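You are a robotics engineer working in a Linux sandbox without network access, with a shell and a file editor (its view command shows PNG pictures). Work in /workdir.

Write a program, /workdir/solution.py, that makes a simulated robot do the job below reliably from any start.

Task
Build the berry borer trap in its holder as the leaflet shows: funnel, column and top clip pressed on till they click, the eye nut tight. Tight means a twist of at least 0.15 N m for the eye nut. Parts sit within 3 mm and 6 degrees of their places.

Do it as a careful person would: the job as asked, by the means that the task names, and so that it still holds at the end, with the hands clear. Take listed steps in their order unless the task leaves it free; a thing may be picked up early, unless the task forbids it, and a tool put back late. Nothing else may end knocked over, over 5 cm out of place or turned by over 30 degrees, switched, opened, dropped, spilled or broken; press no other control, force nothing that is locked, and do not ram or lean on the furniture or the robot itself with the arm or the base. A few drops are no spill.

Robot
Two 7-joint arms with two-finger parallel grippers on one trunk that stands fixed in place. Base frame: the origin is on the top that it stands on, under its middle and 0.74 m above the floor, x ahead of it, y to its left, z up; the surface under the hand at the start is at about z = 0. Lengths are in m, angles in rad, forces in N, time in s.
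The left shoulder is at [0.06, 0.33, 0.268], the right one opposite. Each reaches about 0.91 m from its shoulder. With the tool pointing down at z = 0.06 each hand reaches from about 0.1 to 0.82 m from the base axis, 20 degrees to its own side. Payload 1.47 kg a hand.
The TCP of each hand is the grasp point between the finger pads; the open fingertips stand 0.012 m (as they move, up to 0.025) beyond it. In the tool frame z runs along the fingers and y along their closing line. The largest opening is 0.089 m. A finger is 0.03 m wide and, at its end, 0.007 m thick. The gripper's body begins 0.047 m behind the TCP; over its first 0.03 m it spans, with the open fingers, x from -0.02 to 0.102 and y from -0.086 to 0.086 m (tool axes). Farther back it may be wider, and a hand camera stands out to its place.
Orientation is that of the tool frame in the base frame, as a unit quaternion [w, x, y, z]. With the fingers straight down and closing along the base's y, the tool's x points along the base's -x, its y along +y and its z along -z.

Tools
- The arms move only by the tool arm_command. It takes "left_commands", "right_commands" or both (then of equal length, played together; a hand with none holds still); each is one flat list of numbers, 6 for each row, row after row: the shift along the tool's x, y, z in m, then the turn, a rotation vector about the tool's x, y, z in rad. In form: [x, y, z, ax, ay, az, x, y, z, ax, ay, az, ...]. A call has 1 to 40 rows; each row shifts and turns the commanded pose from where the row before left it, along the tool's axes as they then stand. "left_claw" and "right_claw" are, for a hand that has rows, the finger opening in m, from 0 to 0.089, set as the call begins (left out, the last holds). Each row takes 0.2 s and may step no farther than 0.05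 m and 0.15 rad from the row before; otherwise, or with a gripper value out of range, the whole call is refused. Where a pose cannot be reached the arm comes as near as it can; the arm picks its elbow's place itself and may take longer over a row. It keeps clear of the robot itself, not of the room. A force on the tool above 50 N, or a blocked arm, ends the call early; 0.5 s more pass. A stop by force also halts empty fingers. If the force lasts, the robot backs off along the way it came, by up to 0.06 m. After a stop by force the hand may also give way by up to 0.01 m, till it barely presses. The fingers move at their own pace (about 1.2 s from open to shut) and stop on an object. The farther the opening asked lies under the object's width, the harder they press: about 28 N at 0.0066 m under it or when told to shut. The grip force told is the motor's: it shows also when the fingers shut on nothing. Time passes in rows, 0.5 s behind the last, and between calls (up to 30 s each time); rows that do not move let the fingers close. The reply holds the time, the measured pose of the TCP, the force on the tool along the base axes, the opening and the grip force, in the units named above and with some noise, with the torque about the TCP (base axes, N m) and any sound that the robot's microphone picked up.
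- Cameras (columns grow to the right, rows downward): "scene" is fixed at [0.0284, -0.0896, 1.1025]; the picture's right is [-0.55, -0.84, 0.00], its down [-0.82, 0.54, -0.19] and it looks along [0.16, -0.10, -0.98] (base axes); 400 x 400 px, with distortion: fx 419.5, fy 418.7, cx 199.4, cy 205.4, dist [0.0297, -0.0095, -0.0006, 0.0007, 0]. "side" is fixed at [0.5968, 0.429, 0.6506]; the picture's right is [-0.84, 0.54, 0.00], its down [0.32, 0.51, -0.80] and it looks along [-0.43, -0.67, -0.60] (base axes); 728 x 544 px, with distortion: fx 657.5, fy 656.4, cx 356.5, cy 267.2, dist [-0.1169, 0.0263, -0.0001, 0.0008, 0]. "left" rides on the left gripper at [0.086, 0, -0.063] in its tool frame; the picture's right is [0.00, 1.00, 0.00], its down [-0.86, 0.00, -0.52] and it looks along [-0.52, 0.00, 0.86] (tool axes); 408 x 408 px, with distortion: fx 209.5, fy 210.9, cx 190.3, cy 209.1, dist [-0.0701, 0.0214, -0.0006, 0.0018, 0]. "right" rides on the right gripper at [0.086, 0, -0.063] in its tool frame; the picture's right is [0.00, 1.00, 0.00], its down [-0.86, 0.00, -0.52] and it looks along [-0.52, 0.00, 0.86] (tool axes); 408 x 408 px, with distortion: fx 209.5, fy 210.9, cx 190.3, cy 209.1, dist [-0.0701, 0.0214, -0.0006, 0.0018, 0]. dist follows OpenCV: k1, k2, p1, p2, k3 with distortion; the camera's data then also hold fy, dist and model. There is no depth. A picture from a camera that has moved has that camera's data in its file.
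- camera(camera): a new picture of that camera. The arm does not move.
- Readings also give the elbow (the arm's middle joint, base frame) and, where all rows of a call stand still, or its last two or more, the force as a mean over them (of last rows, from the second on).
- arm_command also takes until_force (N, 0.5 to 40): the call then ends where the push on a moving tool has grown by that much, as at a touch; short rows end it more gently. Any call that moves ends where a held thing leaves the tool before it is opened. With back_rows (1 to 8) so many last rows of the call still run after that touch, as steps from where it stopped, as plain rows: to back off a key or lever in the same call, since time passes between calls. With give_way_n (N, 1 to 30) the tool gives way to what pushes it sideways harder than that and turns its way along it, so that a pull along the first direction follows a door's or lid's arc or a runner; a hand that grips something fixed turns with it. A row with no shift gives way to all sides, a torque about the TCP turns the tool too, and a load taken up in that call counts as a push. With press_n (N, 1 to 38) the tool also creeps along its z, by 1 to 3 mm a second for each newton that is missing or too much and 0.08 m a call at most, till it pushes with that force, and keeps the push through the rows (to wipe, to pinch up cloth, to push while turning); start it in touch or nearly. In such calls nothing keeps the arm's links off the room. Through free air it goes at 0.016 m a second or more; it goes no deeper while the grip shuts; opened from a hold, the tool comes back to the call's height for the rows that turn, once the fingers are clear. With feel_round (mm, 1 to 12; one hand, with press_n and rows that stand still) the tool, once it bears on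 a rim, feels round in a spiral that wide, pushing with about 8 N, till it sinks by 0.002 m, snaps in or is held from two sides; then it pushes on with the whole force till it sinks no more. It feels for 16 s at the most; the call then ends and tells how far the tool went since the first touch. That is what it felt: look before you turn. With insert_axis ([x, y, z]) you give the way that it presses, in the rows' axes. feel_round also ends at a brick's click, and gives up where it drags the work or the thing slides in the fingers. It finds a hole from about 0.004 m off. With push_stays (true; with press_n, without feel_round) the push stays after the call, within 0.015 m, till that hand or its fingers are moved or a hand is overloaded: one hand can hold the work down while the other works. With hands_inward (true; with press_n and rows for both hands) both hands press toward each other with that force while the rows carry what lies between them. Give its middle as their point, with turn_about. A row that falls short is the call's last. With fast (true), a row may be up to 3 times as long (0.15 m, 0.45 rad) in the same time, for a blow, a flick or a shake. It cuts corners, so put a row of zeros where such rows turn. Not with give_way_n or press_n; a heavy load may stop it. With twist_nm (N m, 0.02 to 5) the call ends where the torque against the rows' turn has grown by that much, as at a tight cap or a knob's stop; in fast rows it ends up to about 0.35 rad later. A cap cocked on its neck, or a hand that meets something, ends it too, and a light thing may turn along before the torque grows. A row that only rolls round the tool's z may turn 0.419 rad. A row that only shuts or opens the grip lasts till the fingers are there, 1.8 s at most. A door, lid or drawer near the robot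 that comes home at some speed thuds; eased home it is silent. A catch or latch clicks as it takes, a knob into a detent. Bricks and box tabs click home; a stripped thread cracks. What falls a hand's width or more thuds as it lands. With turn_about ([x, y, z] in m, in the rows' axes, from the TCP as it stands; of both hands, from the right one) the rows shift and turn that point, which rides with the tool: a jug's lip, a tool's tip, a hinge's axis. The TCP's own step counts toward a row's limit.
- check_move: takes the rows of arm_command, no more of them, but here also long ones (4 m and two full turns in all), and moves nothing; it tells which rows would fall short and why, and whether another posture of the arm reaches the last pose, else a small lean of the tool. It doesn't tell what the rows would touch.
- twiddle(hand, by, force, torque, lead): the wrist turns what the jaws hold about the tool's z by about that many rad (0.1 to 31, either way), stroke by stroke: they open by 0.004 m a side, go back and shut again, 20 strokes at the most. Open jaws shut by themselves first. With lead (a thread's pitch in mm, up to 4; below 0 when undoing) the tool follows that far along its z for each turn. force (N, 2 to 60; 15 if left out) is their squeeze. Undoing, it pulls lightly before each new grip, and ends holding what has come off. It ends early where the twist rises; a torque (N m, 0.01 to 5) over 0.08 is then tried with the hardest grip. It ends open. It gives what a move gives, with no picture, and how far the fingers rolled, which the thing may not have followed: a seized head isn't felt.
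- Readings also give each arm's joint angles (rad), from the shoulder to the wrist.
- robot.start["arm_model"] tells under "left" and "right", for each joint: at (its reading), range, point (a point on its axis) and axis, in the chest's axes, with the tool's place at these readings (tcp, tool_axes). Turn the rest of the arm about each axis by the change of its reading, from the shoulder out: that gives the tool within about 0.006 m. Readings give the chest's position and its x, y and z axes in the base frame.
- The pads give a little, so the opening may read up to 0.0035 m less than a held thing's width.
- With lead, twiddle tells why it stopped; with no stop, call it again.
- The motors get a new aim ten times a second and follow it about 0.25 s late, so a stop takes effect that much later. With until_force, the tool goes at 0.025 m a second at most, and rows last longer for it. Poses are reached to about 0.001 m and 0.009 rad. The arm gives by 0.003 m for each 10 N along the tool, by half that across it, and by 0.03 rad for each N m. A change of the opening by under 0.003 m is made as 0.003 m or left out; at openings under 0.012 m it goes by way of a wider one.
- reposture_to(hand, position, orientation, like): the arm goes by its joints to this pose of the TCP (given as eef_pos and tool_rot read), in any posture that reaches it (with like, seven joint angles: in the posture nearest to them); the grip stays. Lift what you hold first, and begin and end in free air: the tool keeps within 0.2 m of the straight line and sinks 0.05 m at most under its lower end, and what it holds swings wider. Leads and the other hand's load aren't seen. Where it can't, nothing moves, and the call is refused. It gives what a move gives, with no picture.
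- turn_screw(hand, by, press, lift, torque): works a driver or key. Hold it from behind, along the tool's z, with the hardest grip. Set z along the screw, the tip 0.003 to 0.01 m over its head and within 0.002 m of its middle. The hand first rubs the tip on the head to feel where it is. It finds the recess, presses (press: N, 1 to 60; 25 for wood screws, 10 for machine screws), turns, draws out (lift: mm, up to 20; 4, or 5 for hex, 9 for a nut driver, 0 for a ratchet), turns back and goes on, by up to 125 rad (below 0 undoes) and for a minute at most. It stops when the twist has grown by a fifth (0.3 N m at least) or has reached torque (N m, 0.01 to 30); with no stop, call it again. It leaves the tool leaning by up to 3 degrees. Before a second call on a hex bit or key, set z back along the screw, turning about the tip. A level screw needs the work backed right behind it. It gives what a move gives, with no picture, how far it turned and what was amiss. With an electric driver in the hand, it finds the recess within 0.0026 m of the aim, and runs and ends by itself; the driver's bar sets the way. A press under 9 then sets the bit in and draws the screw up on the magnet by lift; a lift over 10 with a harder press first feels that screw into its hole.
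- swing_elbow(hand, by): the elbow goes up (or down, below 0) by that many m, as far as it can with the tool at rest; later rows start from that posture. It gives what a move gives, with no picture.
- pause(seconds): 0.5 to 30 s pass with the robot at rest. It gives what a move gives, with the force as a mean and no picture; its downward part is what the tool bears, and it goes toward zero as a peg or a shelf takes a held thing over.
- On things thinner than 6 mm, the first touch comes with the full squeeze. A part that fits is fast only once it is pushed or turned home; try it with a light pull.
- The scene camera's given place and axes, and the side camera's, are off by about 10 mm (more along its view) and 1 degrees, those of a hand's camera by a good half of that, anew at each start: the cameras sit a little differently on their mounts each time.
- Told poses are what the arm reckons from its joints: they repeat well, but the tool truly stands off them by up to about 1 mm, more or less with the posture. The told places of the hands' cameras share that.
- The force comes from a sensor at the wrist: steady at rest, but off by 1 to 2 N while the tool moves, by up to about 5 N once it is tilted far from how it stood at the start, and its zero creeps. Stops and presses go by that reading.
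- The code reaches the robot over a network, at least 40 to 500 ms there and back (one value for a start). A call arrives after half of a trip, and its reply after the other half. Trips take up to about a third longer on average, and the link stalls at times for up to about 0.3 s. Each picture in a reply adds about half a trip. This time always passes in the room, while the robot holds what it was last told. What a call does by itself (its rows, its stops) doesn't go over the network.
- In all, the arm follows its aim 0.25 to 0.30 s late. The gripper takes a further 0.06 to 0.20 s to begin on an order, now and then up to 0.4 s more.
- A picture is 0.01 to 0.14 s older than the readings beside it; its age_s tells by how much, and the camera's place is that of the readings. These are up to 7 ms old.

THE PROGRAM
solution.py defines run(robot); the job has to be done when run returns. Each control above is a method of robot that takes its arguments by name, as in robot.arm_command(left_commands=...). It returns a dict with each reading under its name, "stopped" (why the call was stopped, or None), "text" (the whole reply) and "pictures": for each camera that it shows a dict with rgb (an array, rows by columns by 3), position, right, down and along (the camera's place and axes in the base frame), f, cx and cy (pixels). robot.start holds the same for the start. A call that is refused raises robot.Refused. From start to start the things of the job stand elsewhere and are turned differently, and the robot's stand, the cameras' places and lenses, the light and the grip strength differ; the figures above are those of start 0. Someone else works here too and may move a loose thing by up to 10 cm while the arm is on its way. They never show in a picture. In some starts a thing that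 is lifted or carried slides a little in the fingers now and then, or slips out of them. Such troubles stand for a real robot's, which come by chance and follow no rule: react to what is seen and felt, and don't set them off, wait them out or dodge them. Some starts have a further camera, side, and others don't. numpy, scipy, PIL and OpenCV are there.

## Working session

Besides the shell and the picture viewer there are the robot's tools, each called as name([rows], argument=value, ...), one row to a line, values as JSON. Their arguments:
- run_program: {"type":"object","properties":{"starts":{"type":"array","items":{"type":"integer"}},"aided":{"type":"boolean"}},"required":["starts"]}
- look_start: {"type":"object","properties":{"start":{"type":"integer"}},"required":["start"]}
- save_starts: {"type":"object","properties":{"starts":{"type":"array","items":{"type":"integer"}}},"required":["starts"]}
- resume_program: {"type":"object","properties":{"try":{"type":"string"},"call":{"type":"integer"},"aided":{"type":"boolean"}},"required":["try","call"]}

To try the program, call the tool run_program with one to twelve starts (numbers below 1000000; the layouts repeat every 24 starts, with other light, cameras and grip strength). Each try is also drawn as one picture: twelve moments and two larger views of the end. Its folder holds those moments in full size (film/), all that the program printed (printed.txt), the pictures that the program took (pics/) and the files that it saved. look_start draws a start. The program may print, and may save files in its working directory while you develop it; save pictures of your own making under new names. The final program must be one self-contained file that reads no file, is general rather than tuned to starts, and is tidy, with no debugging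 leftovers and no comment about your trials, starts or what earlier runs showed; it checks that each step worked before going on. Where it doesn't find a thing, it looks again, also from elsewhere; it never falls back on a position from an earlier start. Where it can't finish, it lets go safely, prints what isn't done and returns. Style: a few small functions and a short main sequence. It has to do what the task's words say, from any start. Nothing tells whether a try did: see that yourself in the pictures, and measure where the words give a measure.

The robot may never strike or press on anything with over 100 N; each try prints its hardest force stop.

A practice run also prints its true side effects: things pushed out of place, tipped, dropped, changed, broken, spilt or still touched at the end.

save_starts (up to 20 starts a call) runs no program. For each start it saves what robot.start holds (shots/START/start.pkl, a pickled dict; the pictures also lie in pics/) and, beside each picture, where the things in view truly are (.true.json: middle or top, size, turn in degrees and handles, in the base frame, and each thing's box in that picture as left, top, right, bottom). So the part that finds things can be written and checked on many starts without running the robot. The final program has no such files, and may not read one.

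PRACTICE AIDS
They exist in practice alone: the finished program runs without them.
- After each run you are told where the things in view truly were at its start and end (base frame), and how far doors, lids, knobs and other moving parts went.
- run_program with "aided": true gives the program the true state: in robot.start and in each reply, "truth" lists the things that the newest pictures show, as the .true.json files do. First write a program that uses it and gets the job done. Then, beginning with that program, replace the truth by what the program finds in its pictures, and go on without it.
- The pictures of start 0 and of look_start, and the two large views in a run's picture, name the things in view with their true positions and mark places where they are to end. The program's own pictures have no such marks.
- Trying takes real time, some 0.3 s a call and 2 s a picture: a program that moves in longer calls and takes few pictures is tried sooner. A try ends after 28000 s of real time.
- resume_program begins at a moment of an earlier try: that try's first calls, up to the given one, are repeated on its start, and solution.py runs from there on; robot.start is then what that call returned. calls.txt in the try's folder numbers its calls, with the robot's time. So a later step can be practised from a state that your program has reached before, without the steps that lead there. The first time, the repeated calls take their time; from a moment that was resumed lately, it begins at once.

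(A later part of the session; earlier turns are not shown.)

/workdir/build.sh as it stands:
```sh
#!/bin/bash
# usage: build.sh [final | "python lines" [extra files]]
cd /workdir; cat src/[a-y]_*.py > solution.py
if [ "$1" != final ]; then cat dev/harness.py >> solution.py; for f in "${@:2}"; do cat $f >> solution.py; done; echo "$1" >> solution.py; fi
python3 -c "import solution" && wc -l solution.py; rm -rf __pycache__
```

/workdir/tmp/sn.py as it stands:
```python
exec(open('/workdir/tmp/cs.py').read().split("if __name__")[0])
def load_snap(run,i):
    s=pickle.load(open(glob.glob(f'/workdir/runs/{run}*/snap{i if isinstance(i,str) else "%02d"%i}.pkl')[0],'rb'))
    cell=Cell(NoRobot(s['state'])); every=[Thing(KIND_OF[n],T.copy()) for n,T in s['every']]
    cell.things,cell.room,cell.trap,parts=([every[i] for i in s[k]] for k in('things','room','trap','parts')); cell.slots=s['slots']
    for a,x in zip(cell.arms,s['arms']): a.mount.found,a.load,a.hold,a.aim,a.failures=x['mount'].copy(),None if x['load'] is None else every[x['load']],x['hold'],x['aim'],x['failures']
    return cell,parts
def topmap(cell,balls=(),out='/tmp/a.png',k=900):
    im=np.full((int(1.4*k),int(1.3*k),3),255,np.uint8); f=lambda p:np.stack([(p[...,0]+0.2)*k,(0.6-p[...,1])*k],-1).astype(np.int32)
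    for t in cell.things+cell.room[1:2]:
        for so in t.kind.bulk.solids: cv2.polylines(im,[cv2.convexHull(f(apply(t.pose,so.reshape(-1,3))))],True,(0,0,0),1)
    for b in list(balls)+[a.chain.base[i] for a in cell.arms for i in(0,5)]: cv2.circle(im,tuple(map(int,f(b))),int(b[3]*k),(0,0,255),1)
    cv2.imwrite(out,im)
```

```bash
cd /workdir && cat tmp/t7.py; cat dev/mock.py; cat tmp/cs.py; ls runs | tail -5
```

```text
exec(open('/workdir/tmp/sn.py').read())
ims=[]
for run in ('020_start1','020_start3'):
    d,cell,part,views=load_case(run,0,'after'); mast=cell.things[0]; c=np.array([0,0,0.07])
    for v in views:
        if v.project(c[None])[1][0]: ims.append(cv2.resize(overlay(v,[mast],[],scale=4,crop=(c,55),label=v.eye.round(2)),(440,440)))
st=pickle.load(open('/workdir/shots/10/start.pkl','rb'))
for n in (2,10,12,19,0,3):
    st=pickle.load(open(f'/workdir/shots/{n}/start.pkl','rb')); cell=Cell(NoRobot(st)); th=shot_truth(n); use=[t for t in th if t.kind is not RACK]
    for name in ('side','scene'):
        if name in st['pictures']:
            v=View(st['pictures'][name],Slack((8*MM,8*MM,15*MM),1),np.vstack([a.body() for a in cell.arms])); fit([v],use,[v.mount],use,(12,10,7,4,2.5,1.5))
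            if v.project(c[None])[1][0]: ims.append(cv2.resize(overlay(v,[mast],[],scale=4,crop=(c,80),rot=False,label=f'{n} {name}'),(440,440)))
print(len(ims)); montage(ims[:12],4)
# kinematic stand-in for the robot, with an oracle for sight (offline only)
class Refused(Exception): pass
class Mock:
    Refused=Refused
    def __init__(s,n):
        s.start=pickle.load(open(f'/workdir/shots/{n}/start.pkl','rb')); s.n=n
        s.ch={h:Chain(s.start,h) for h in('left','right')}; s.q={h:np.array(s.start[h+'_joint angles']) for h in s.ch}
        s.w={h:0.0888 for h in s.ch}; s.cmd={h:s.T(h) for h in s.ch}; s.calls=0; s.clock=0; s.pics=0; s.next_width=0; s.floor=None; s.reps=0
    def T(s,h): return s.ch[h].forward(s.q[h][None])[0][0]
    def reply(s,stopped=None,text=''):
        r=dict(stopped=stopped,text=text,clock=s.clock,pictures={}); s.calls+=1
        for h in s.ch:
            T=s.T(h); r.update({h+'_eef_pos':T[:3,3].tolist(),h+'_tool_rot':np.roll(Rotation.from_matrix(T[:3,:3]).as_quat(),1).tolist(),h+'_width':s.w[h],h+'_joint angles':s.q[h].tolist(),h+'_force':[0,0,0],h+'_wrist_torque':[0,0,0],h+'_finger_force':0})
        return r
    def arm_command(s,**k):
        text=''; stopped=None
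        for h in s.ch:
            if h+'_claw' in k: s.w[h]=k[h+'_claw'] or s.next_width; s.clock+=0.4
            rows=np.reshape(k.get(h+'_commands',[]),(-1,6)); assert len(rows)<=40
            P=pose(k.get('turn_about',(0,0,0)))
            for row in rows:
                assert np.linalg.norm(row[:3])<=0.05 and np.linalg.norm(row[3:])<=(0.419 if not row[:5].any() else 0.15),row
                s.cmd[h]=s.cmd[h]@P@pose(row[:3],row[3:])@inv(P); s.q[h]=np.clip(s.ch[h].solve(s.cmd[h][None],s.q[h][None],3)[0][0],s.ch[h].low,s.ch[h].high); s.clock+=0.2
        s.clock+=0.8
        if k.get('until_force',0)>20 or k.get('press_n',0)>20: text='heard: snap'
        if 'twist_nm' in k:
            s.strokes=getattr(s,'strokes',0)+1
            if s.strokes>3: stopped='twist'
        return s.reply(stopped,text)
    def reposture_to(s,hand,position,orientation,like):
        s.clock+=1+np.abs(s.q[hand]-like).max()/0.9; s.reps+=1
        s.q[hand]=np.array(like); s.cmd[hand]=s.T(hand); return s.reply()
    def camera(s,camera):
        s.pics+=1; T=s.T(camera)@CAMERA
        return dict(pictures={camera:T},stopped=None,text='')
class View:
    def __init__(s,T,mount,balls): s.pose=T; s.eye=T[:3,3]
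def fit(*a,**k): pass
_travel=Arm.go_to_any
def snapshot(cell):
    every=list({id(t):t for t in cell.things+cell.room+cell.trap}.values()); ix=lambda ts:[every.index(t) for t in ts]
    return dict(every=[(t.name,t.pose.copy()) for t in every],things=ix(cell.things),room=ix(cell.room),trap=ix(cell.trap),slots=cell.slots,state={k:v for k,v in cell.state.items() if k!='pictures'},
                arms=[dict(load=every.index(a.load) if a.load else None,hold=a.hold,aim=a.aim) for a in cell.arms])
def _t(s,ways,costs=0.0,beside=None,tool_balls=None):
    t=time.time(); sn=snapshot(s.cell); r=_travel(s,ways,costs,beside,tool_balls); who=sys._getframe(1).f_code.co_name
    if (r is None and who!='present') or time.time()-t>6:
        LOG.append(f"[{'slow' if r is not None else 'FAIL'} {who} {time.time()-t:.0f}]")
        pickle.dump(dict(sn,hand=s.hand,args=(ways,costs,beside,tool_balls),n=s.cell.robot.n,who=who),open(f'/tmp/fails/{s.cell.robot.n:02d}_{len(LOG):02d}.pkl','wb'))
    return r
Arm.go_to_any=_t
def load_fail(f):
    s=pickle.load(open(f,'rb')); K={v.name:v for v in KINDS}; m=Mock(s['n']); m.start=s['state']
    for h in m.ch: m.q[h]=np.array(s['state'][h+'_joint angles']); m.w[h]=s['state'][h+'_width']; m.cmd[h]=m.T(h)
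    cell=Cell(m); every=[Thing(K[n],T.copy()) for n,T in s['every']]; cell.things,cell.room,cell.trap=([every[i] for i in s[k]] for k in('things','room','trap'))
    for a,x in zip(cell.arms,s['arms']): a.load,a.hold,a.aim=None if x['load'] is None else every[x['load']],x['hold'],x['aim']
    return s,cell,cell.arms[s['hand']=='right']
def search(*a,**k): return 0.5
def agreement(t,*a,**k): return [0.5-np.linalg.norm(t.middle-[x for x in TRUTH if x.kind is t.kind][0].middle)]
def best_views(t,v,o): return v*2
def find_on_bench(kind,views,others,rests): return 0.5,[t for t in TRUTH if t.kind is kind][0]
_grasp=grasp
def grasp(arm,part,grip):
    goal=part.pose@grip['tool']; arm.cell.robot.next_width=grip['width']; _grasp(arm,part,grip); arm.cell.robot.next_width=0
    LOG.append(f"{part.name[-4:]}:{arm.hand[0]}{lean_of(goal,-Z)/DEG:.0f}/{lean_of(inv(part.pose)@goal,-Z)/DEG:.0f}"+(f"c{grip['cost']:.1f}" if grip['cost']>0 else ''))
def holder_of(th):
    # a free place in the middle, as the truth does not list the holder
    best=[]
    for x in np.arange(0.22,0.52,0.01):
        for y in np.arange(-0.25,0.02,0.01):
            best.append((min(room_among(np.array([[x,y,0.02,0.0]]),th,0.2),0.1)-0.1*np.hypot(x-0.3,y+0.13),x,y))
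    _,x,y=max(best); return Thing(HOLDER,shift(x,y)@pose(turn=[t for t in th if t.kind is LEAFLET][0].pose[:3,:3]))
def mock_run(n,alter=None):
    global TRUTH,LOG
    TRUTH=shot_truth(n); LOG=[]; TRUTH.append(Thing(HOLDER,pickle.load(open('/workdir/dev/holders.pkl','rb'))[n%24][0])); TRUTH.append(Thing(ROW,[t for t in TRUTH if t.kind is RACK][0].pose@shift(y=0.018)))
    if alter: alter(TRUTH)
    m=Mock(n); t=time.time(); run(m); print(n,'calls',m.calls,'reps',m.reps,'pics',m.pics,'sim',round(m.clock),'cpu',round(time.time()-t),' '.join(LOG),flush=True)
# view cases: cs.py RUN case [case...]
exec(open('/workdir/tmp/base2.py').read())
KIND_OF={v.name:v for v in KINDS}
class NoRobot:
    def __init__(s,st): s.start=st
def load_case(run,i,which='before'):
    d=pickle.load(open(glob.glob(f'/workdir/runs/{run}*/case{i:03d}.pkl')[0],'rb')); s=d[which]
    cell=Cell(NoRobot(s['state'])); every=[Thing(KIND_OF[n],T.copy()) for n,T in s['every']]
    cell.things,cell.room,cell.trap,parts,extra=([every[i] for i in s[k]] for k in('things','room','trap','parts','extra')); cell.slots=s['slots']
    for a,x in zip(cell.arms,s['arms']): a.mount.found,a.load,a.hold,a.aim=x['mount'].copy(),None if x['load'] is None else every[x['load']],x['hold'],x['aim']
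    views=[View(dict(r,rgb=cv2.imdecode(r['png'],1)),cell.arms[r['arm']].mount,r['balls']) for r in d['views']]
    for v,r,dr in zip(views,d['views'],d['drifts']): v.drift.found=dr if which=='after' else r['drift']
    return d,cell,extra[0],views
def tiles(cell,part,views,label='',size=400,raw=False,span=1.0):
    ims=[]
    for v in views:
        r=max(18,span*(part.kind.shape.radius+0.02)*210/np.linalg.norm(v.eye-part.middle)); r=min(r,200)
        ths=[] if raw else list({id(t):t for t in cell.trap+[part]}.values())
        ims.append(cv2.resize(overlay(v,ths,cell.things,scale=size/2/r,crop=(part.middle,r),label=label),(size,size)))
    return ims
if __name__=='__main__' and sys.argv[0].endswith('cs.py'):
    ims=[]; raw='raw' in sys.argv; args=[a for a in sys.argv[2:] if a!='raw']
    for i in args:
        d,cell,part,views=load_case(sys.argv[1],int(i),'after')
        ims+=tiles(cell,part,views[-4:],f"{i} {d['kind']} {np.round(d['ratings'][-1:],2)}")
        if raw: ims+=tiles(cell,part,views[-4:],'',raw=True)
    montage(ims,4)
018_start8
019_start1
020_start1
020_start3
021_start1
```

```bash
cd /workdir && ./build.sh "DEV['stop']=11"
```

```text
1583 solution.py
```

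run_program(starts=[3,5])

```text
start 3: the program ran to its end; ended at 1141 s after 876 calls; force stops 0; side effects: none; picture: runs/022_start3/film.png
truly, at the start (base frame, m): catch jar middle [0.135, 0.021, 0.031], turned -76.0 degrees; lift strainer middle [0.46, 0.141, 0.039], turned -175.0 degrees; trap vane middle [0.326, -0.395, 0.04], turned -85.0 degrees; trap vane middle [0.362, -0.392, 0.04], turned -85.0 degrees; trap vane middle [0.398, -0.389, 0.04], turned -85.0 degrees; trap vane middle [0.434, -0.386, 0.04], turned -85.0 degrees; lure vial middle [0.434, -0.115, 0.026], turned 143.0 degrees; rain roof middle [0.359, -0.606, 0.016], turned 24.0 degrees; trap funnel middle [0.29, 0.083, 0.038], turned 123.0 degrees; slotted column middle [0.281, -0.335, 0.018], turned -177.0 degrees; top clip middle [0.19, -0.444, 0.029], turned -45.0 degrees; eye nut middle [0.42, -0.047, 0.008], turned -158.0 degrees; leaflet middle [0.605, -0.26, 0.133], turned -89.0 degrees
truly, at the end (base frame, m): catch jar middle [0.32, -0.179, 0.039], turned -85.0 degrees; lift strainer middle [0.32, -0.179, 0.051], turned -176.0 degrees; trap vane middle [0.323, -0.216, 0.146], turned -85.0 degrees; trap vane middle [0.283, -0.182, 0.146], turned 5.0 degrees; trap vane middle [0.317, -0.142, 0.146], turned -85.0 degrees; trap vane middle [0.357, -0.176, 0.146], turned 5.0 degrees; lure vial middle [0.198, 0.004, 0.026], turned 161.0 degrees; rain roof middle [0.359, -0.606, 0.016], turned 24.0 degrees; trap funnel middle [0.32, -0.179, 0.098], turned 95.0 degrees; slotted column middle [0.32, -0.179, 0.153], turned 95.0 degrees; top clip middle [0.19, -0.444, 0.029], turned -45.0 degrees; eye nut middle [0.42, -0.047, 0.008], turned -158.0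 degrees
the right hand did not get there (stopped in row 2 (right hand): the held thing left the tool; the commanded pose is now the measured one)
the lure vial catches 13 mm above its seat
the lure vial catches 13 mm above its seat
the lure vial catches 14 mm above its seat
the lure vial catches 15 mm above its seat
the lure vial catches 15 mm above its seat
the lure vial catches 14 mm above its seat
the lure vial catches 13 mm above its seat
the lure vial catches 15 mm above its seat
the lure vial catches 14 mm above its seat
the lure vial catches 14 mm above its seat
Stopped: the lure vial could not be handled. Not done: lure vial, top clip, rain roof, eye nut.

start 5: the program ran to its end; ended at 1106 s after 497 calls; force stops 0; side effects: none; picture: runs/022_start5/film.png
truly, at the start (base frame, m): catch jar middle [0.19, -0.197, 0.031], turned -80.0 degrees; lift strainer middle [0.048, -0.189, 0.039], turned -82.0 degrees; trap vane middle [0.288, -0.468, 0.04], turned -90.0 degrees; trap vane middle [0.324, -0.468, 0.04], turned -90.0 degrees; trap vane middle [0.36, -0.468, 0.04], turned -90.0 degrees; trap vane middle [0.396, -0.468, 0.04], turned -90.0 degrees; lure vial middle [0.106, -0.489, 0.026], turned 74.0 degrees; rain roof middle [0.361, -0.666, 0.016], turned 164.0 degrees; trap funnel middle [0.271, 0.038, 0.038], turned -84.0 degrees; slotted column middle [0.479, -0.356, 0.018], turned 87.0 degrees; top clip middle [0.296, -0.131, 0.029], turned -178.0 degrees; eye nut middle [0.401, 0.154, 0.008], turned -86.0 degrees; leaflet middle [0.612, -0.237, 0.133], turned -86.0 degrees
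truly, at the end (base frame, m): catch jar middle [0.298, -0.253, 0.039], turned -91.0 degrees; lift strainer middle [0.299, -0.252, 0.051], turned -91.0 degrees; trap vane middle [0.288, -0.468, 0.04], turned -90.0 degrees; trap vane middle [0.336, -0.254, 0.146], turned -1.0 degrees; trap vane middle [0.299, -0.215, 0.146], turned -92.0 degrees; trap vane middle [0.261, -0.252, 0.146], turned -1.0 degrees; lure vial middle [0.106, -0.489, 0.026], turned 74.0 degrees; rain roof middle [0.361, -0.666, 0.016], turned 164.0 degrees; trap funnel middle [0.298, -0.253, 0.098], turned -91.0 degrees; slotted column middle [0.298, -0.253, 0.153], turned 89.0 degrees; top clip middle [0.296, -0.131, 0.029], turned -178.0 degrees; eye nut middle [0.401, 0.154, 0.008], turned -86.0 degrees
the vane is not where it was
the vane is not where it was
the vane is nowhere to be seen
the vane is nowhere to be seen
the vane is nowhere to be seen
the vane is nowhere to be seen
the vane is nowhere to be seen
the vane is not where it was
the vane is nowhere to be seen
the vane is not where it was
Stopped: the vane could not be handled. Not done: vane, lure vial, top clip, rain roof, eye nut.
```

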